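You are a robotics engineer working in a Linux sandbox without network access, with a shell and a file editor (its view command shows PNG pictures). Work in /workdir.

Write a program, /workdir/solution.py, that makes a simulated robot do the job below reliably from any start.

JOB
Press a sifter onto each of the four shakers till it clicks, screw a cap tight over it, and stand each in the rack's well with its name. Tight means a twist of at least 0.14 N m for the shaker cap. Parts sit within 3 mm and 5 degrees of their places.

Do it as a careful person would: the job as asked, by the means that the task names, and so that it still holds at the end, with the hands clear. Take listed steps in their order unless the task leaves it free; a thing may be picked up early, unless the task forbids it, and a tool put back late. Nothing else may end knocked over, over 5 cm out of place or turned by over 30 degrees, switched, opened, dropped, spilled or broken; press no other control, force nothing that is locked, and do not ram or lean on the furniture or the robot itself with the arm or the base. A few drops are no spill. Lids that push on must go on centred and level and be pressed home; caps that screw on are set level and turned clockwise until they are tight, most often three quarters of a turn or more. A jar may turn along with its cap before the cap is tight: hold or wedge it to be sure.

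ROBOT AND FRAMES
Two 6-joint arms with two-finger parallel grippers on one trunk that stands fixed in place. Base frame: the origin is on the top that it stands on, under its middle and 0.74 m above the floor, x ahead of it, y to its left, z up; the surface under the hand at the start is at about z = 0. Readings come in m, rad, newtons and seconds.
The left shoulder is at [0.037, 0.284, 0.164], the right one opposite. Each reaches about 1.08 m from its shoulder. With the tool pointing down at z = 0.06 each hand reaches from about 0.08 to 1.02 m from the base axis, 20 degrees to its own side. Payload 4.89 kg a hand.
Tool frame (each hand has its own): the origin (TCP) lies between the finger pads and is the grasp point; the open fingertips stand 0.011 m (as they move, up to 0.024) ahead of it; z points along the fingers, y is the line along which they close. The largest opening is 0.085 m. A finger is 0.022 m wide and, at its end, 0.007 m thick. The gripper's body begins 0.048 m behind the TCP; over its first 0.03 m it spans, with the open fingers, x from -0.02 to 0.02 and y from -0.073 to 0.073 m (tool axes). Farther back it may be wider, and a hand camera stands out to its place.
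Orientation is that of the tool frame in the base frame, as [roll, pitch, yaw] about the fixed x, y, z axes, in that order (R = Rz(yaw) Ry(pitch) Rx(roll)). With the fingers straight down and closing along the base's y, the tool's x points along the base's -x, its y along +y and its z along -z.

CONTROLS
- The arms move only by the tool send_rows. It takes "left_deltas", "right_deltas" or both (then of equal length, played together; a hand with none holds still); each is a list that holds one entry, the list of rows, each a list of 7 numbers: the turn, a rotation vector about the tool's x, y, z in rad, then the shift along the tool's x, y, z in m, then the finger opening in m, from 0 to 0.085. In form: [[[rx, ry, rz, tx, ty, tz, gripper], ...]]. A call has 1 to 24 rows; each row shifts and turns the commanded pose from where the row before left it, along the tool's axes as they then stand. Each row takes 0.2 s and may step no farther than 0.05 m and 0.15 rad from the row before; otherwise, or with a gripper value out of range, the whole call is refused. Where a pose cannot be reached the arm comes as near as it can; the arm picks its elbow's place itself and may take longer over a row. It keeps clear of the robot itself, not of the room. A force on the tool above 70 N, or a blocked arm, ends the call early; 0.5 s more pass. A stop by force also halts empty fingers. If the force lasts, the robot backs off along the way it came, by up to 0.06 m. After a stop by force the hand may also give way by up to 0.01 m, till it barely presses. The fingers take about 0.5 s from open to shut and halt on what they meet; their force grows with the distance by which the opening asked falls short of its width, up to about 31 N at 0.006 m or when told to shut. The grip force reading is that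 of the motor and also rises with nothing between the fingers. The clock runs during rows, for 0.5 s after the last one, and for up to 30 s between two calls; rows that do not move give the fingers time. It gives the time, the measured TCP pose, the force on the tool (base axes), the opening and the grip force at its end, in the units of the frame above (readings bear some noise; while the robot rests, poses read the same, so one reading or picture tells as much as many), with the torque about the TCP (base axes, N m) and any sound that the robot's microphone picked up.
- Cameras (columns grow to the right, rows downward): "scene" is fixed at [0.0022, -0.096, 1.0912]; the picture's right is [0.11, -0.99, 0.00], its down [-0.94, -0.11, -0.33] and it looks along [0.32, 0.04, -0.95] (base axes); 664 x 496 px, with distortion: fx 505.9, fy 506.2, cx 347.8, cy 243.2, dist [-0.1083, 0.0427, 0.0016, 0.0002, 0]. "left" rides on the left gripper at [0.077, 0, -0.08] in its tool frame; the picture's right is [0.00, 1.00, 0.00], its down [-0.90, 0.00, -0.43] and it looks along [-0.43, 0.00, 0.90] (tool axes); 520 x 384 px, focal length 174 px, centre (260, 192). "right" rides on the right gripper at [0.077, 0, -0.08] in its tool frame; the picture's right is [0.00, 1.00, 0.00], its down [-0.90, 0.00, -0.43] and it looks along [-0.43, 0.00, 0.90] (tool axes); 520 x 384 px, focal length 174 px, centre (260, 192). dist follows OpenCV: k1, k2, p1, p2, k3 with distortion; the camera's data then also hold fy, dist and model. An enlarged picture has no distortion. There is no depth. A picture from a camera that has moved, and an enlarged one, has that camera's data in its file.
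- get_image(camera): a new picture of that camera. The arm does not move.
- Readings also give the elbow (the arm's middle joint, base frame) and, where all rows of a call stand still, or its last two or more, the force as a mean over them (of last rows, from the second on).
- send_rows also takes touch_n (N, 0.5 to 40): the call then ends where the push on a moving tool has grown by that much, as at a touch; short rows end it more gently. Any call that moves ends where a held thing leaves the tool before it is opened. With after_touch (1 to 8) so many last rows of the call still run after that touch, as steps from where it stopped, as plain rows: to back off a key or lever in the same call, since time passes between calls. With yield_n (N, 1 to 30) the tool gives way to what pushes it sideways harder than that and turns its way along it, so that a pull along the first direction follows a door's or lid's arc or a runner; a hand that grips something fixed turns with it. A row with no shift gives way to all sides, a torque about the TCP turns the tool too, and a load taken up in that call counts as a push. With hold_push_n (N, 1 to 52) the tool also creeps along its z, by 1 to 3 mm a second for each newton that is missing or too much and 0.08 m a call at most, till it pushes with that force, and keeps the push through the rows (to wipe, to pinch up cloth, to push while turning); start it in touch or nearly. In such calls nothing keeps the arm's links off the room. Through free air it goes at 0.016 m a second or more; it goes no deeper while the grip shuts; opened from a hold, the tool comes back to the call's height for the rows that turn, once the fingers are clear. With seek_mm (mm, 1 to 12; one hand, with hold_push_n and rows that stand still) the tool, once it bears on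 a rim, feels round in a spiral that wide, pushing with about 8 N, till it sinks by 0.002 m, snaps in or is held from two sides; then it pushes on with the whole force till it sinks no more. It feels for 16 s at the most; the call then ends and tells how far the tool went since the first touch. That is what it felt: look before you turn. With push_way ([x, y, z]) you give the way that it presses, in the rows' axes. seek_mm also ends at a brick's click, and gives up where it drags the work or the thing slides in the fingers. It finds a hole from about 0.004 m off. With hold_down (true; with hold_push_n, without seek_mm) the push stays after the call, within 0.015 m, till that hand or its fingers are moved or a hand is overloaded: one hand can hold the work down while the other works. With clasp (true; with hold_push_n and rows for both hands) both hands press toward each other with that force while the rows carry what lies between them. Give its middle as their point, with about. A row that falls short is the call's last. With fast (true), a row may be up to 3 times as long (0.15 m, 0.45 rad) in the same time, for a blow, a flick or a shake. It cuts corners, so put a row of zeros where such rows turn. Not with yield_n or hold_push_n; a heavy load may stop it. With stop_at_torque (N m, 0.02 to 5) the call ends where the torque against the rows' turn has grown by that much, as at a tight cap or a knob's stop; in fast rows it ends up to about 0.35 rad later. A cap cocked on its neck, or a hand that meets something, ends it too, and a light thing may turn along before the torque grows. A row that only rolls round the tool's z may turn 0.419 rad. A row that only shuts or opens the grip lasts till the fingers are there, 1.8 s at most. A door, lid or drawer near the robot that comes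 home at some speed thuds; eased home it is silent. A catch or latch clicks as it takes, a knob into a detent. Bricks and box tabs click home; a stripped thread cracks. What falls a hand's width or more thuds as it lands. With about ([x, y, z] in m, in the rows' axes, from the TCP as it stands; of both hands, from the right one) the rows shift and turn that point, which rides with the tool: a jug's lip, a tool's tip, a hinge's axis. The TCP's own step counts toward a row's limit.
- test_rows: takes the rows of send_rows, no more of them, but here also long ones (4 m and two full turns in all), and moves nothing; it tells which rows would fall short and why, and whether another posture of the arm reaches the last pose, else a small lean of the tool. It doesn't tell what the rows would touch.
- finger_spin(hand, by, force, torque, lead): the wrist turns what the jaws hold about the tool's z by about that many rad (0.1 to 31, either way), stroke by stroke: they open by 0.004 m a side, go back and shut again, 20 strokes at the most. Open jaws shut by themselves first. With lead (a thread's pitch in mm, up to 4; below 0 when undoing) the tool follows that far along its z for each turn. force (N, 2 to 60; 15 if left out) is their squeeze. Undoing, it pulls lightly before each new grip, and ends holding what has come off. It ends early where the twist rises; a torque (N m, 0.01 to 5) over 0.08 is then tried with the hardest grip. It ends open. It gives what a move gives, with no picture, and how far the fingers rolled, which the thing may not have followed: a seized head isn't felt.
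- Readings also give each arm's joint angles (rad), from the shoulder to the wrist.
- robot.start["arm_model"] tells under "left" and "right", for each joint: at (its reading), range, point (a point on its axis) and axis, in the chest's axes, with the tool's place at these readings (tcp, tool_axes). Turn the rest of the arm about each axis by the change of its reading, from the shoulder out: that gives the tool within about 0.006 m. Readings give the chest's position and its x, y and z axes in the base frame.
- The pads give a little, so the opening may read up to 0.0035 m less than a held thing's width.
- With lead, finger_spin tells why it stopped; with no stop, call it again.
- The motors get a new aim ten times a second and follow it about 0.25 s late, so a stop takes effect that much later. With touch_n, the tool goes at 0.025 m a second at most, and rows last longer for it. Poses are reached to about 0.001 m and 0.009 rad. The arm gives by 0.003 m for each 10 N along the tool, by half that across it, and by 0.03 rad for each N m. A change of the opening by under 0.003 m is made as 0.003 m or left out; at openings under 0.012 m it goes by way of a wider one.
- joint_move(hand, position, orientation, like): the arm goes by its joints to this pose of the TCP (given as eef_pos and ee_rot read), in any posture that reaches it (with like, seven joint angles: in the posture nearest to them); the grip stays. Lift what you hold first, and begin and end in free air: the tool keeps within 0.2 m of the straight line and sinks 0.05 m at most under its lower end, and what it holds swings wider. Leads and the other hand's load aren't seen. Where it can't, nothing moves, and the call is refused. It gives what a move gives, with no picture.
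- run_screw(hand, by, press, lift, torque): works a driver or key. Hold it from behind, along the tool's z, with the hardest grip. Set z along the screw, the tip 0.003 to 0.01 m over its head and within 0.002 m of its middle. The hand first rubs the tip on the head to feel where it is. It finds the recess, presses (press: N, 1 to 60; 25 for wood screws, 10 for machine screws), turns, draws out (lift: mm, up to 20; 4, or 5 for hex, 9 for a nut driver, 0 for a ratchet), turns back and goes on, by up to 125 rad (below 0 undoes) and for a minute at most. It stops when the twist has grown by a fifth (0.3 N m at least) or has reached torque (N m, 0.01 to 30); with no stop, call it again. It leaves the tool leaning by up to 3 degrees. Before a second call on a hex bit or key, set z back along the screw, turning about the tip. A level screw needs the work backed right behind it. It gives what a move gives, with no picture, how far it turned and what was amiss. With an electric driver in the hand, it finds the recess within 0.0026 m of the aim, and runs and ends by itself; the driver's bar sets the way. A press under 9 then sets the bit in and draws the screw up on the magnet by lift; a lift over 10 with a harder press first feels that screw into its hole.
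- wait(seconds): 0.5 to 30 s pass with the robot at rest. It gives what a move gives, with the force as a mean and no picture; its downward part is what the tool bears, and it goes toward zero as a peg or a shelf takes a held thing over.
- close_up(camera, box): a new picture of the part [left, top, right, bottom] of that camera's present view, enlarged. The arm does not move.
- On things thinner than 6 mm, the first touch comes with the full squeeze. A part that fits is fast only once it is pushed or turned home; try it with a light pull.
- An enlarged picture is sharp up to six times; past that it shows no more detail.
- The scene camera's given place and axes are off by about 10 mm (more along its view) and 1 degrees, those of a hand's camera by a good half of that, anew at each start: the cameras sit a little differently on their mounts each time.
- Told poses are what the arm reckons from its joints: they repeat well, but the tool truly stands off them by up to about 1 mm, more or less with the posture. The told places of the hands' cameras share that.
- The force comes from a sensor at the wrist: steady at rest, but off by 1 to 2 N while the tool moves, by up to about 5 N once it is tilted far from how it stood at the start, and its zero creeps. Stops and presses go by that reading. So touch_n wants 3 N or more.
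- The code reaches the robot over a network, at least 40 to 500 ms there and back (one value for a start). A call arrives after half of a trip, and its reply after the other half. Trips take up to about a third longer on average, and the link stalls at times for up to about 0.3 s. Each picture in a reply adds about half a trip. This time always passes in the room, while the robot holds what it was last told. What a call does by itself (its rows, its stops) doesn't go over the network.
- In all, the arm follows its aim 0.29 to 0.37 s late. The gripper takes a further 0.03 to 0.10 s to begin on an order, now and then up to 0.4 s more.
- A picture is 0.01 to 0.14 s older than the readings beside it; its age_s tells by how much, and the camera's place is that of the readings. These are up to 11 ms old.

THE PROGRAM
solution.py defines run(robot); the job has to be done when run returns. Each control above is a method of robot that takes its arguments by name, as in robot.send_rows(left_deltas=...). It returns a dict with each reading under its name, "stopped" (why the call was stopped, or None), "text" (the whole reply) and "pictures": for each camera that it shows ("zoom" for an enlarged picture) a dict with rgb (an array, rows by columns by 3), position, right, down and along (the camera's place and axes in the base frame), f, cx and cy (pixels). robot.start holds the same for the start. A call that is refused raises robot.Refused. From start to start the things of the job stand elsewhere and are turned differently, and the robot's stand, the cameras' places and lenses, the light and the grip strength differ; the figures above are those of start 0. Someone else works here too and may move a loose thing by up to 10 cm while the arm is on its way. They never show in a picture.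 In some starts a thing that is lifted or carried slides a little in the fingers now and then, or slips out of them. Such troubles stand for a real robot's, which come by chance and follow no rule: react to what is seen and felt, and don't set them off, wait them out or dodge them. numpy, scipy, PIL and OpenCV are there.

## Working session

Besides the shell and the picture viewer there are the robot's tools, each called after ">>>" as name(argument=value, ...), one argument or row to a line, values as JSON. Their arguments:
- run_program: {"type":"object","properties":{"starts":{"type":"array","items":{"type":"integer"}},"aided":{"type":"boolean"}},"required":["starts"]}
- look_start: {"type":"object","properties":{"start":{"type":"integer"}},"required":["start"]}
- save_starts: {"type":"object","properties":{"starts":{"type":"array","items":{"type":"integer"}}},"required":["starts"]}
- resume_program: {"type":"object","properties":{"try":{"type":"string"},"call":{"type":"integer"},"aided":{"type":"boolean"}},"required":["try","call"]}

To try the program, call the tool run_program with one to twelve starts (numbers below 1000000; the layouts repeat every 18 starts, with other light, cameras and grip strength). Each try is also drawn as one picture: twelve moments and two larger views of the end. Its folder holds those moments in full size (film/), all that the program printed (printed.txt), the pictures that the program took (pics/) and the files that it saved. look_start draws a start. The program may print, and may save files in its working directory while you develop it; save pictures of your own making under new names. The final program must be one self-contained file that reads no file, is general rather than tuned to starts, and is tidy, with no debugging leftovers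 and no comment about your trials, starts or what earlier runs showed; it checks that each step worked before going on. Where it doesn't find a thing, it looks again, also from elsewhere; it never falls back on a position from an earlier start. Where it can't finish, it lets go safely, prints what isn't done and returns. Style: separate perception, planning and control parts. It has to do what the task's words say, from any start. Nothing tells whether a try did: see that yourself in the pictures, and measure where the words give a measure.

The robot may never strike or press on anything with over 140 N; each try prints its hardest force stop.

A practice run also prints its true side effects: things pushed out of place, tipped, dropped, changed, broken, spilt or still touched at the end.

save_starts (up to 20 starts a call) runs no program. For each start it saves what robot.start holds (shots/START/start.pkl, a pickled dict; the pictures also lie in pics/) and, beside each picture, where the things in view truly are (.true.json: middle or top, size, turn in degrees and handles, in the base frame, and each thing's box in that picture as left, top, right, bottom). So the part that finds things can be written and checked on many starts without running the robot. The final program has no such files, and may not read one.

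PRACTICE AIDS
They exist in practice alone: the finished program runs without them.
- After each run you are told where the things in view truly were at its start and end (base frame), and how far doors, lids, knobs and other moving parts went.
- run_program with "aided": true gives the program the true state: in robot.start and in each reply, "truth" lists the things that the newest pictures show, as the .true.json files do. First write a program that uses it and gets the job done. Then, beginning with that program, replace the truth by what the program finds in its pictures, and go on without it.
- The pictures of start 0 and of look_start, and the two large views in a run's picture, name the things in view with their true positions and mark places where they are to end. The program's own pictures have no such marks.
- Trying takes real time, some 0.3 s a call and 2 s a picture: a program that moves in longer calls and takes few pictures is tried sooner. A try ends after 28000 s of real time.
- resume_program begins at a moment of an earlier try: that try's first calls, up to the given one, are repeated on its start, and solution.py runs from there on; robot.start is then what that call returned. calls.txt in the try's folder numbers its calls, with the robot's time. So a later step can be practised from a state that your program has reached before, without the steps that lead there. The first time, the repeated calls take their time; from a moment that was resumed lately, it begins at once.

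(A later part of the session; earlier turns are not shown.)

```bash
cd /workdir; cat dev/p0_head.py dev/p1_model.py
```

```text
"""Assemble the shaker set: sifter on, cap screwed tight, shaker into its well.

Parts of the program:
  model       sizes of the things, arm kinematics and body shapes
  perception  finding and measuring things with the hand cameras
  planning    collision checks, grasps, free spots and paths
  control     moves, grips and touches of the two arms
  job         the steps of the job, each with its check
"""
import collections
import contextlib
import functools
import itertools
import math
from dataclasses import dataclass, field, replace

import cv2
import numpy as np
from scipy import ndimage
from scipy.optimize import least_squares
from scipy.sparse.csgraph import dijkstra
from scipy.spatial.transform import Rotation


# ============================================================================
# Model
# ============================================================================

SIDES = ("left", "right")
UP = np.array([0.0, 0.0, 1.0])
FULL_OPEN = 0.085
RELEASE = 0.014
BOARD = 0.010
CORNER = 0.012
RADIUS = {"shaker": 0.022, "sifter": 0.019, "cap": 0.0225}
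HEIGHT = {"shaker": 0.080, "sifter": 0.010, "cap": 0.023}
BORE = {"sifter": 0.01725, "cap": 0.0192}
RISE = {"sifter": 0.002, "cap": 0.0035}
RACK = np.array([0.092, 0.264, 0.028])
WELLS = np.array([(0.010, y, RACK[2]) for y in (0.096, 0.032, -0.032, -0.096)])
WELL_FLOOR = 0.008
LEAFLET_LEAN = 0.47
CAMERA = np.array([0.077, 0.0, -0.08])


def unit(v):
    v = np.asarray(v, float)
    return v / np.linalg.norm(v, axis=-1, keepdims=True)


def turn(vector):
    return Rotation.from_rotvec(vector).as_matrix()


def turn_vector(matrix):
    return Rotation.from_matrix(matrix).as_rotvec()


def heading(angle):
    return np.array([math.cos(angle), math.sin(angle), 0.0])


def angle_between(a, b):
    return math.acos(np.clip(unit(a) @ unit(b), -1, 1))


def across(axis):
    """Two unit vectors at right angles to the axis; the first is level."""
    first = np.cross(UP, axis)
    first = unit(first) if np.linalg.norm(first) > 1e-6 else np.array([0.0, 1.0, 0.0])
    return first, np.cross(axis, first)


def frame(rotation=np.eye(3), position=(0, 0, 0)):
    pose = np.eye(4)
    pose[:3, :3], pose[:3, 3] = rotation, position
    return pose


def tool_axes(along, closing):
    return np.column_stack([np.cross(closing, along), closing, along])


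def aligning(a, b):
    """The least turn that takes direction a to direction b."""
    return Rotation.align_vectors([b], [a])[0].as_matrix()


def pointing_down(yaw):
    return turn(UP * yaw) @ np.diag([-1.0, 1.0, -1.0])


def shifted(pose, shift):
    return frame(pose[:3, :3], pose[:3, 3] + shift)


def apply(pose, points):
    return np.asarray(points) @ pose[:3, :3].T + pose[:3, 3]


def carried(poses, points):
    """Each of the points as each of the poses carries it."""
    return np.einsum("nij,pj->npi", poses[:, :3, :3], points[:, :3]) + poses[:, None, :3, 3]


def between(start, end, step=0.01, step_turn=0.05):
    """Poses along the straight way from start to end, the start left out."""
    spin = turn_vector(start[:3, :3].T @ end[:3, :3])
    shift = end[:3, 3] - start[:3, 3]
    count = max(1, math.ceil(np.linalg.norm(shift) / step), math.ceil(np.linalg.norm(spin) / step_turn))
    share = np.arange(1, count + 1)[:, None] / count
    poses = np.tile(np.eye(4), (count, 1, 1))
    poses[:, :3, :3] = start[:3, :3] @ turn(share * spin)
    poses[:, :3, 3] = start[:3, 3] + share * shift
    return poses


def fingertip(gap):
    """How far the fingertips stand ahead of the TCP at an opening."""
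    return float(np.interp(gap, [0, 0.02, 0.04, 0.06, 0.075, 0.085],
                           [0.0245, 0.0242, 0.0223, 0.0186, 0.0145, 0.011]))


@dataclass(eq=False)
class Part:
    """A shaker, sifter or cap: a cylinder whose axis points from foot to top.

    fitted: what a shaker has got on it. flipped: a sifter or cap has its open side at the top.
    """

    kind: str
    centre: np.ndarray
    axis: np.ndarray
    name: str = ""
    fitted: tuple = ()
    flipped: bool = False

    @property
    def radius(self):
        return RADIUS["cap" if "cap" in self.fitted else self.kind]

    @property
    def height(self):
        return HEIGHT[self.kind]

    @property
    def foot(self):
        return self.centre - self.axis * self.height / 2

    @property
    def top(self):
        return self.foot + self.axis * (self.height + sum(RISE[kind] for kind in self.fitted))

    @property
    def tilt(self):
        return math.acos(min(1.0, abs(self.axis[2])))

    @property
    def lying(self):
        return self.tilt > 1

    @property
    def label(self):
        return f"{self.name} {self.kind}".strip()

    @property
    def pose(self):
        return frame(np.column_stack([*across(self.axis), self.axis]), self.foot)

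    def placed(self, pose):
        """The same part with its foot and axis as in the pose."""
        return replace(self, centre=apply(pose, UP * self.height / 2), axis=pose[:3, 2])

    def standing(self, foot):
        return self.placed(frame(position=foot))

    def reversed(self):
        """The same sifter or cap with its other face taken for the top."""
        return replace(self, axis=-self.axis, flipped=not self.flipped)

    def moved(self, pose):
        return replace(self, centre=apply(pose, self.centre), axis=pose[:3, :3] @ self.axis)

    def spheres(self):
        """Spheres that roughly fill the part: rings at its two ends and a core."""
        ball = min(0.007, self.height / 2)
        first, second = across(self.axis)
        ring = np.array([math.cos(a) * first + math.sin(a) * second for a in np.arange(8) * math.pi / 4])
        levels = np.linspace(self.foot + ball * self.axis, self.top - ball * self.axis,
                             4 if self.kind == "shaker" else 2)
        centres = (levels[:, None] + (self.radius - ball) * ring).reshape(-1, 3)
        return np.column_stack([centres, np.full(len(centres), ball)])


@dataclass(eq=False)
class Box:
    """A block that stands on the xy plane of its pose."""

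    pose: np.ndarray
    size: np.ndarray

    def overhang(self, points):
        local = (points - self.pose[:3, 3]) @ self.pose[:3, :3]
        return np.abs(local - UP * self.size[2] / 2) - self.size / 2

    def distance(self, points):
        over = self.overhang(points)
        return np.linalg.norm(np.maximum(over, 0), axis=-1) + np.minimum(over.max(-1), 0)

    def outside(self, points):
        """How far points lie outside the block's ground plan with its round corners; negative inside."""
        over = self.overhang(points)[..., :2] + CORNER
        return np.linalg.norm(np.maximum(over, 0), axis=-1) + np.minimum(over.max(-1), 0) - CORNER

    def corners(self, margin=0.0):
        signs = np.array(list(itertools.product((-1, 1), repeat=3)))
        return apply(self.pose, signs * (self.size / 2 + margin) + UP * self.size[2] / 2)


def leaflet_box(foot, width=0.42):
    """The leaning leaflet and the room behind it, from the pose of the middle of its lower edge."""
    return Box(foot @ frame(turn([0, LEAFLET_LEAN, 0])) @ frame(position=(0.06, 0, 0)), np.array([0.12, width, 0.298]))


@dataclass
class World:
    """What is known of the table. walls: the x and y up to which there is no wall beyond its far and left edges."""

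    parts: list = field(default_factory=list)
    boards: list = field(default_factory=list)
    leaflet: list = field(default_factory=lambda: [leaflet_box(frame(position=(x, 0, 0)), 0.76) for x in (0.45, 0.53)])
    rack: Box = None
    wells: tuple = ()
    near: float = -0.05
    far: float = 0.67
    left: float = 0.55
    right: float = -0.55
    walls: tuple = (far, left)

    def push_back_walls(self):
        """The walls stand no nearer than the table's edges and the shakers reach."""
        spheres = np.vstack([(self.far, self.left, 0, 0)] + [part.spheres() for part in self.of_kind("shaker")])
        self.walls = tuple(np.maximum(self.walls, np.max(spheres[:, :2] + spheres[:, 3:], 0)))

    def on_table(self, points, margin=0.0):
        x, y = points[..., 0], points[..., 1]
        return (x > self.near + margin) & (x < self.far - margin) & (y > self.right + margin) & (y < self.left - margin)

    def off_boards(self, points):
        return np.min([board.outside(points) for board in self.boards] + [np.ones(points.shape[:-1])], 0)

    def ground(self, points):
        return BOARD * (self.off_boards(points) < 0)

    def shaker(self, name):
        return next((part for part in self.parts if part.name == name), None)

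    def replace(self, old, new):
        self.parts = [part for part in self.parts if part is not old] + ([new] if new else [])

    def of_kind(self, kind):
        return [part for part in self.parts if part.kind == kind]

    def well(self, name):
        """The middle of the floor of the well with a name."""
        return apply(self.rack.pose, WELLS[self.wells.index(name)] * [1, 1, 0] + UP * WELL_FLOOR)

    def in_well(self, shaker):
        return "cap" in shaker.fitted and np.linalg.norm(shaker.foot - self.well(shaker.name)) < 0.008


POLE = np.array([[[0, 0, 0.0], [0, 0, 0.035]], [[-0.09, 0, 0.092], [0.062, 0, 0.092]],
                 [[0, 0, 0.1], [-0.19, 0, 1.05]]])
POLE_RADII = np.array([0.052, 0.028, 0.02])


def hand_spheres(gap):
    """Spheres (x, y, z, radius) that cover the hand, in the tool frame."""
    tip, half = fingertip(gap), gap / 2
    knuckle = (0.052 + 0.14 * gap, -0.062 - 0.22 * gap)
    spheres = [(0, 0, -0.072, 0.026), (0, 0, -0.115, 0.040), (0, 0, -0.15, 0.040),
               (0.081, 0, -0.098, 0.021), (0.053, 0, -0.113, 0.012), (-0.040, 0, -0.100, 0.026)]
    for side in (-1, 1):
        spheres.append((0, side * 0.022, -0.082, 0.025))
        for x in (-0.0075, 0, 0.0075):
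            spheres.append((x, side * (half + 0.0035), tip - 0.0035, 0.0036))
        for x in (-0.005, 0.005):
            spheres += [(x, side * (half + 0.007), tip - back, 0.007) for back in (0.013, 0.025, 0.037)]
        wrist = np.array([half + 0.021, tip - 0.051])
        for share, x in itertools.product((0, 0.5, 1), (-0.006, 0.006)):
            y, z = wrist + share * (np.array(knuckle) - wrist)
            spheres.append((x, side * y, z, 0.013))
    return np.array(spheres)


class Kinematics:
    """One six-joint arm with its elbow up. The left arm mirrors the right one."""

    LINK_RADII = np.array([0.076, 0.062, 0.060, 0.052, 0.058, 0.040, 0.041, 0.041, 0.041])

    def __init__(self, side, model, chest):
        real = [0, 1, 3, 4, 5, 6]
        points = np.array(model["point"])[real] + chest
        lift_axis = np.array(model["axis"][1])
        self.mirror = np.array([1.0, -1.0 if side == "left" else 1.0, 1.0])
        self.base = points[0]
        self.limits = np.array(model["range"])[real]
        sideways = np.abs((points - self.base) @ lift_axis)
        self.shoulder_offset, self.elbow_offset, self.wrist_offset = sideways[[1, 2, 4]]
        flat = points - np.outer((points - self.base) @ lift_axis, lift_axis)
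        self.upper, self.fore = np.linalg.norm(np.diff(flat[1:4], axis=0), axis=1)
        self.wrist = abs((points[5] - points[4]) @ model["axis"][5])
        self.hand = abs((model["tcp"] + chest - points[4]) @ model["axis"][6])

    @staticmethod
    def _plane(swing):
        zero = np.zeros_like(swing)
        return (np.stack([np.cos(swing), np.sin(swing), zero], -1),
                np.stack([-np.sin(swing), np.cos(swing), zero], -1))

    @staticmethod
    def _wrist_axes(ahead, aside, pitch, bend):
        pitch, bend = pitch[:, None], bend[:, None]
        outward = np.cos(pitch) * ahead - np.sin(pitch) * UP
        under = -np.sin(pitch) * ahead - np.cos(pitch) * UP
        return (-outward, np.sin(bend) * aside - np.cos(bend) * under,
                np.sin(bend) * under + np.cos(bend) * aside)

    def forward(self, joints):
        """Tool poses and the end points of the link capsules for rows of joint angles."""
        q = np.atleast_2d(joints)
        ahead, aside = self._plane(q[:, 0])
        x, y, z = self._wrist_axes(ahead, aside, q[:, 1] + q[:, 2] - q[:, 3], q[:, 4])
        lift, bent, roll = q[:, 1:2], q[:, 1:2] + q[:, 2:3], q[:, 5:6]
        upper = np.sin(lift) * ahead + np.cos(lift) * UP
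        elbow = self.upper * upper
        wrist = elbow + self.fore * (np.sin(bent) * ahead + np.cos(bent) * UP)
        shoulder, inner = self.shoulder_offset * aside, self.elbow_offset * aside
        bend = wrist + self.wrist_offset * aside
        centre = bend - self.wrist * x
        floor = np.zeros_like(ahead) - self.base[2] * UP
        links = [(floor, floor + 0.02 * UP), (floor + 0.06 * UP, 0.02 * UP + 0 * floor),
                 (0.04 * aside, shoulder + 0.02 * aside), (shoulder, shoulder + elbow),
                 (elbow + inner + 0.02 * aside, elbow + shoulder + 0.01 * aside),
                 (elbow + inner, wrist + inner), (wrist - 0.015 * aside, bend),
                 (bend + 0.02 * x, centre), (centre - 0.02 * z, centre + 0.07 * z)]
        poses = np.tile(np.eye(4), (len(q), 1, 1))
        axes = np.stack([np.cos(roll) * x + np.sin(roll) * y, np.cos(roll) * y - np.sin(roll) * x, z], -1)
        poses[:, :3, :3] = axes * np.outer(self.mirror, self.mirror)
        poses[:, :3, 3] = (centre + self.hand * z) * self.mirror + self.base
        return poses, np.array(links).transpose(2, 0, 1, 3) * self.mirror + self.base

    def inverse(self, poses):
        """Joint angles for tool poses; NaN where out of reach or near a singular posture."""
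        poses = np.reshape(poses, (-1, 4, 4))
        axes = poses[:, :3, :3] * np.outer(self.mirror, self.mirror)
        tool_x, tool_z = axes[:, :, 0], axes[:, :, 2]
        centre = (poses[:, :3, 3] - self.base) * self.mirror - self.hand * tool_z
        radius = np.hypot(centre[:, 0], centre[:, 1])
        with np.errstate(invalid="ignore", divide="ignore"):
            swing = np.arctan2(centre[:, 1], centre[:, 0]) - np.arcsin(self.wrist_offset / radius)
            ahead, aside = self._plane(swing)
            bend = np.arccos(np.sum(tool_z * aside, 1))
            pitch = np.arctan2(-np.sum(tool_z * ahead, 1), -tool_z[:, 2])
            x, y, _ = self._wrist_axes(ahead, aside, pitch, bend)
            roll = np.arctan2(np.sum(tool_x * y, 1), np.sum(tool_x * x, 1))
            out = np.sum(centre * ahead, 1) - self.wrist * np.cos(pitch)
            rise = centre[:, 2] + self.wrist * np.sin(pitch)
            elbow = np.arccos((out ** 2 + rise ** 2 - self.upper ** 2 - self.fore ** 2)
                              / (2 * self.upper * self.fore))
            lift = np.arctan2(out, rise) - np.arctan2(self.fore * np.sin(elbow),
                                                     self.upper + self.fore * np.cos(elbow))
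            q = np.stack([swing, lift, elbow, lift + elbow - pitch, bend, roll], 1)
            good = (np.all((q > self.limits[:, 0] + 0.04) & (q < self.limits[:, 1] - 0.04), 1)
                    & (elbow > 0.35) & (np.sin(bend) > 0.3) & (radius > self.wrist_offset + 0.04))
        q[~good] = np.nan
        return q
```

```bash
cd /workdir; cat dev/p5_job.py
```

```text
# ============================================================================
# Job
# ============================================================================

ROUNDS = 14
HOVER = 0.155
# Height of a sifter's or cap's lower edge above the shaker's foot when it has found the neck.
SEAT = {"sifter": 0.0742, "cap": 0.0679}
PITCH = 0.0032
CAP_GRIP = 0.003
TIGHT = 0.14
TIGHT_AIM = 0.20
SEAT_STIFFNESS = 0.5


class Handling:
    """Picks parts up and puts them down."""

    def __init__(self, mover, eyes, chooser):
        self.mover, self.eyes, self.chooser, self.world = mover, eyes, chooser, eyes.world

    @property
    def stances(self):
        return [arm.stance for arm in self.mover.arms.values()]

    def best_grasp(self, parts):
        plans = [(self.chooser.grasp(part, self.stances), part) for part in parts]
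        return min((pair for pair in plans if pair[0]), key=lambda pair: pair[0].cost, default=(None, None))

    def get_at(self, parts):
        """The handiest of some parts and its grasp. If there is none, a lying shaker is rolled clear or room is made."""
        for _ in range(8):
            plan, part = self.best_grasp(parts)
            if plan:
                return plan, part
            if parts[0].kind == "shaker" and parts[0].lying and (rolling := self.chooser.rolling(parts[0], self.stances)):
                parts = [self.roll(parts[0], *rolling)]
            elif not self.make_room(parts):
                break
        raise Trouble(f"no hand can get at the {parts[0].label}")

    def roll(self, shaker, way, plan):
        """Roll a lying shaker one stroke under the shut fingertips; gives it as it then lies."""
        arm = self.mover.arms[plan.side]
        with self.chooser.trying(plan.pose):
            arm.grip(0.0)
            self.mover.enter(arm, plan.entry)
            known, shaker = shaker, self.eyes.check_part(arm, shaker)
            if np.linalg.norm(shaker.centre - known.centre) > 0.002:
                return shaker
            arm.line(shifted(plan.pose, UP * 0.008), 0.01, touch_n=GUARD)
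            if not arm.touch(0.016):
                raise Trouble(f"the fingertips did not meet the {shaker.label}")
            arm.send([arm.shift(way * STROKE / 18)] * 18 + [arm.row()] * 2, hold_push_n=5, push_way=(-arm.pose[2, :3]).tolist())
            arm.send([arm.shift(UP * 0.001)] * 8)
            arm.back_out()
        rolled = shaker.moved(frame(position=way * STROKE / 2))
        self.world.replace(shaker, rolled)
        return self.eyes.check_part(arm, rolled)

    def pick(self, parts):
        """Take the handiest of some parts and lift it clear; gives the arm that holds it."""
        plan, part = self.get_at(parts)
        arm = self.mover.arms[plan.side]
        with self.chooser.trying(plan.pose):
            for _ in range(3):
                self.mover.go(arm, plan.entry)
                known, part = part, self.eyes.check_part(arm, part)
                plan = self.chooser.grasp(part, [arm.stance])
                if not plan:
                    raise Trouble(f"the {arm.side} hand can't get at the {part.label}")
                if np.linalg.norm(part.centre - known.centre) < 0.005 and arm.miss(plan.entry)[0] < 0.03:
                    break
            self.mover.enter(arm, plan.entry)
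            arm.grip(plan.gap)
            arm.line(plan.pose, 0.01, touch_n=GUARD)
            arm.settle(plan.pose)
            arm.seize(part)
        self.world.replace(part, None)
        self.lift(arm)
        return arm

    def lift(self, arm):
        clear = self.chooser.planner.way_out(arm.stance, arm.pose, self.mover.other(arm).stance, [self.world.rack])
        arm.retreat = arm.retreat + UP * arm.held.height if clear is None else clear[:3, 3]
        arm.back_out()

    def make_room(self, parts):
        """Move away the nearest thing that may be in the way of one of the parts; True if there was one."""
        def apart(other):
            return min(np.linalg.norm(other.centre - part.centre) for part in parts if part is not other)

        loose = [other for other in self.world.parts if other not in parts and not self.world.in_well(other)]
        for other in sorted(loose, key=apart):
            if apart(other) < 0.2 and self.best_grasp([other])[0]:
                self.put_down(self.pick([other]))
                return True
        return False

    def put_down(self, arm):
        """Set the held part on a free spot; gives it as it then stands or lies."""
        plan = self.chooser.put_down(arm.stance)
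        if not plan:
            raise Trouble(f"there is no place for the {arm.held.label}")
        goal = arm.held.moved(plan.pose)
        with self.chooser.trying(plan.pose):
            self.mover.enter(arm, plan.entry)
            self.eyes.check_held(arm)
            pose = posing(plan.pose, arm.held, goal)
            arm.line(frame(pose[:3, :3], arm.pose[:3, 3]))
            arm.line(shifted(pose, UP * 0.012), 0.01, touch_n=GUARD)
            if not arm.touch(0.024):
                raise Trouble(f"the {arm.held.label} did not meet the table")
        goal = set_down(goal, goal.axis, self.world.ground(goal.centre), goal.centre + UP)
        self.world.replace(None, goal)
        arm.release()
        arm.back_out()
        return goal

    def feel_in(self, arm, mouth, seat, outside):
        """Lower the held part through a mouth till it meets the height of its seat; True if it did.

        Where it lands on the rim instead, the torque hints on which side. The mouth lies toward that side
        if the part goes outside the rim, and away from it if the part goes inside.
        """
        search = Search(mouth)
        for _ in range(10):
            arm.bring(search.best() + UP * 0.003)
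            if arm.sink(seat):
                return True
            place, known, borne = arm.load.foot, arm.held, arm.steady_wrench()
            arm.send([arm.shift(UP * 0.003)] * 2 + [arm.shift(UP * (mouth[2] + 0.004 - place[2]))])
            hint = np.cross(UP, (borne - arm.steady_wrench())[1]) / 0.06
            search.missed(place, (1 if outside else -1) * hint / max(1, np.linalg.norm(hint) / 1.5))
            self.eyes.check_held(arm)
            if np.linalg.norm(arm.held.centre - known.centre) > 0.002 or angle_between(arm.held.axis, known.axis) > 0.04:
                break
            arm.held = known
        return False

    def meet(self, arm, meeting, part):
        """Hold a part out in the air and grip it with the other hand too, as the part that is given; gives that arm."""
        if not meeting:
            raise Trouble("the two hands find no place to meet")
        other, (pose, grip) = self.mover.other(arm), meeting
        goal = arm.held.moved(pose)
        self.mover.go(arm, pose)
        self.eyes.check_held(arm)
        arm.settle(posing(pose, arm.held, goal))
        other.grip(2 * part.radius + RELEASE)
        self.mover.travel(other, shifted(grip, -0.08 * grip[:3, 2]))
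        other.retreat = other.pose[:3, 3]
        other.line(grip, 0.01, touch_n=GUARD)
        other.settle(grip)
        other.seize(part.moved(pose))
        return other

    def turn_over(self, giver):
        """Pass a sifter or cap to the other hand, which takes it from its far side; gives that arm."""
        meeting = self.chooser.handover(giver.stance, self.mover.other(giver).stance)
        taker = self.meet(giver, meeting, giver.held.reversed())
        giver.release()
        taker.back_out()
        return taker

    def fetch(self, parts):
        """Take one of the parts so that it hangs upright, straight under the hand."""
        for _ in range(6):
            arm = self.pick(parts)
            self.eyes.check_held(arm)
            if arm.held.flipped and angle_between(arm.held.axis, -UP) < LEVEL:
                arm = self.turn_over(arm)
                self.eyes.check_held(arm)
            if hangs_well(arm.held):
                return arm
            parts = [self.put_down(arm)]
        raise Trouble(f"the {parts[0].label} can't be taken level")


class Job:
    """The steps of the job, each with its check."""

    def __init__(self, robot):
        self.link, self.world = Link(robot), World()
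        chest = np.array(robot.start["chest position"])
        planner = Planner({side: Kinematics(side, robot.start["arm_model"][side], chest) for side in SIDES}, self.world)
        self.mover, self.chooser = Mover(self.link, planner), Chooser(planner)
        self.eyes = Eyes(self.link, self.mover)
        self.survey = Survey(self.eyes, self.mover, self.chooser)
        self.handling = Handling(self.mover, self.eyes, self.chooser)
        self.shakers = {name: Part("shaker", np.zeros(3), UP, name) for name in COLOURS}
        self.tight, self.tries, self.setbacks = set(), collections.Counter(), 0

    def run(self):
        for arm in self.mover.arms.values():
            arm.retreat = np.maximum(arm.pose[:3, 3], [-np.inf, -np.inf, parking(arm.side)[2, 3]])
        for _ in range(ROUNDS):
            try:
                if self.round():
                    print("Done: all four shakers have their sifters, are capped tight and stand in their wells.")
                    return
            except Trouble as trouble:
                self.setbacks += 1
                print(f"Looking again: {trouble}.")
        self.give_up()

    def round(self):
        """Look over the table and do what is left; True if nothing was."""
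        self.clear_hands()
        self.survey.run(list(self.shakers.values()), thorough=self.setbacks > 2)
        if not self.world.rack:
            raise Trouble("the rack is not in sight")
        for arm in self.mover.arms.values():
            if arm.held:
                self.handling.put_down(arm)
        if not self.unfinished():
            return True
        while waiting := [part for part in self.world.of_kind("shaker") if part.name in self.unfinished()]:
            self.assemble(min(waiting, key=self.urgency))
        return False

    def unfinished(self):
        racked = {part.name for part in self.world.of_kind("shaker") if self.world.in_well(part)}
        return [name for name in self.shakers if name not in racked & self.tight]

    def urgency(self, shaker):
        """First what is begun, then what stands in a shoulder's way, then what is easy; last what keeps failing."""
        plan, _ = self.handling.best_grasp([shaker])
        return (self.tries[shaker.name] // 3, not shaker.fitted, not plan, not self.chooser.planner.hinders(shaker),
                plan.cost if plan else 0)

    def clear_hands(self):
        """After a broken-off step: let go of what only steadies, and get both hands above the things."""
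        arms = sorted(self.mover.arms.values(), key=lambda arm: arm.pose[2, 2], reverse=True)
        if all(arm.held for arm in arms):
            arms[0].release()
        for arm in arms:
            if not arm.held:
                arm.grip(max(arm.opening, 0.06))
            arm.back_out()
        self.mover.park_both()

    def give_up(self):
        try:
            self.clear_hands()
            for arm in self.mover.arms.values():
                if arm.held:
                    self.handling.put_down(arm)
                self.mover.park(arm)
        except Trouble as trouble:
            print(f"Could not tidy up: {trouble}.")
        for name in self.unfinished():
            steps = [f"its {kind} is not on" for kind in RISE if kind not in self.shakers[name].fitted]
            steps += ["its cap is not tight"] * (name not in self.tight)
            print(f"Not done: the {name} shaker: {', '.join(steps) or 'it was not seen in its well'}.")

    def assemble(self, shaker):
        name = shaker.name
        self.tries[name] += 1
        if "cap" in shaker.fitted:
            arm = self.handling.fetch([shaker])
        else:
            self.stand_for_work(shaker)
            if "sifter" not in shaker.fitted:
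                self.press_sifter(name)
            arm = self.start_cap(name)
        if name not in self.tight:
            self.tighten(arm)
        self.stand_in_well(arm)
        self.setbacks = 0

    def stand_for_work(self, shaker):
        for _ in range(4):
            if shaker.axis[2] > math.cos(LEVEL) and self.chooser.can_work_at(shaker.foot, ignore=[shaker]):
                return
            shaker = self.handling.put_down(self.handling.pick([shaker]))
        raise Trouble(f"the {shaker.label} can't be stood up for work")

    def fit_with(self, name, kind):
        """Note that a shaker has got a sifter or a cap; gives the shaker."""
        bare = self.world.shaker(name)
        self.shakers[name] = replace(bare, fitted=(*bare.fitted, kind))
        self.world.replace(bare, self.shakers[name])
        return self.shakers[name]

    def set_on(self, kind, name):
        """Fetch a sifter or cap and lower it level onto a shaker's neck; gives the arm that holds it there."""
        if not self.world.of_kind(kind):
            raise Trouble(f"no {kind} is in sight")
        arm = self.handling.fetch(self.world.of_kind(kind))
        for _ in range(5):
            known = self.world.shaker(name)
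            hover = self.chooser.hover(arm.stance, known.foot + UP * HOVER, 1.0 if kind == "cap" else 0.0)
            if hover is None:
                raise Trouble(f"the {arm.side} hand can't get over the {known.label}")
            self.mover.enter(arm, hover)
            shaker = self.eyes.check_part(arm, known)
            self.eyes.check_held(arm)
            if shaker.tilt > LEVEL:
                raise Trouble(f"the {shaker.label} does not stand level")
            if not hangs_well(arm.held, 2 * LEVEL):
                arm = self.handling.fetch([self.handling.put_down(arm)])
            elif (np.linalg.norm(shaker.centre - known.centre) < 0.008
                    and self.handling.feel_in(arm, shaker.top, shaker.foot[2] + SEAT[kind], outside=True)):
                return arm
        raise Trouble(f"the {kind} does not find the neck of the {name} shaker")

    def press(self, arm, depth):
        """Press down in small steps till a click is heard; True if it was."""
        def clicked():
            return any("snap" in sound or "click" in sound for sound in self.link.sounds)

        self.link.sounds.clear()
        step = arm.shift(-0.0015 * UP)
        for _ in range(round(depth / 0.0015)):
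            arm.send([step, arm.row()])
            if clicked():
                arm.send([step])
                break
        arm.ease_off()
        return clicked()

    def press_sifter(self, name):
        arm = self.set_on("sifter", name)
        clicked = self.press(arm, 0.012)
        sifter = arm.release()
        if not clicked:
            arm.line(frame(arm.pose[:3, :3], self.world.shaker(name).top + UP * (fingertip(0) + 0.012)))
            arm.grip(0.0)
            clicked = arm.touch(0.014) and self.press(arm, 0.012)
        if not clicked:
            raise Trouble(f"the {sifter.label} did not click onto the {name} shaker")
        self.fit_with(name, "sifter")
        arm.back_out()

    def regrip(self, arm):
        """Let go of the cap, wind the wrist back and take the cap again, centred."""
        part = arm.release()
        level = aligning(arm.pose[:3, 2], -UP) @ arm.pose[:3, :3]
        arm.settle(frame(level, part.top + UP * CAP_GRIP))
        arm.roll(-WIND - arm.wound)
        arm.seize(part)

    def start_cap(self, name):
        """Run a cap down its thread, pressing the shaker on the table, and lift the shaker by it."""
        arm = self.set_on("cap", name)
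        bare, start = self.world.shaker(name), arm.load.foot[2]
        arm.screw(WIND - arm.wound, hold_push_n=8)
        capped = self.fit_with(name, "cap")
        self.regrip(arm)
        arm.screw(WIND - arm.wound, hold_push_n=8)
        cap, sunk = arm.held, start - arm.load.foot[2]
        arm.held = replace(capped, centre=cap.top - cap.axis * np.linalg.norm(capped.top - capped.centre), axis=cap.axis)
        self.world.replace(capped, None)
        self.handling.lift(arm)
        if self.eyes.sees(arm, bare):
            arm.held, self.shakers[name] = cap, bare
            raise Trouble(f"the cap did not take on the {bare.label}")
        if sunk < 0.003:
            print(f"The cap of the {bare.label} went down by only {sunk * 1000:.1f} mm on the table.")
        return arm

    def tighten(self, worker):
        """Turn the cap, with the shaker held fast, till the wrist reads more than the twist asked for."""
        name, zero, twists = worker.held.name, worker.wrench[1, 2], [0.0]
        meeting = self.chooser.meeting(worker.stance, self.mover.other(worker).stance)
        holder = self.handling.meet(worker, meeting, worker.held)
        while twists[-1] < TIGHT_AIM and min(twists[-5:]) < TIGHT + 0.02:
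            if len(twists) > 60:
                raise Trouble(f"the cap of the {name} shaker does not get tight")
            if WIND - worker.wound < 0.4:
                self.regrip(worker)
            worker.screw(np.clip((TIGHT_AIM + 0.01 - twists[-1]) / SEAT_STIFFNESS, 0.05, 0.36), PITCH)
            twists.append(worker.wrench[1, 2] - zero)
        worker.screw(0.08)
        self.tight.add(name)
        print(f"The {name} shaker's cap is tight: it took {min(twists[-1], TIGHT_AIM):.2f} N m or more.")
        holder.release()
        self.mover.park(holder)

    def stand_in_well(self, arm):
        name, world = arm.held.name, self.world
        for _ in range(3):
            plan = self.chooser.delivery(arm.stance, standing_poses(arm.held, world.well(name)), [world.rack])
            if not plan:
                raise Trouble(f"the {arm.side} hand can't get at the {name} well")
            self.mover.enter(arm, plan.entry)
            self.eyes.check_rack(arm)
            self.eyes.check_held(arm)
            if self.handling.feel_in(arm, world.well(name) + UP * (RACK[2] - WELL_FLOOR), WELL_FLOOR, outside=False):
                world.replace(None, arm.release().standing(world.well(name)))
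                arm.back_out()
                return
        raise Trouble(f"the {name} shaker does not go into its well")


def run(robot):
    Job(robot).run()
```

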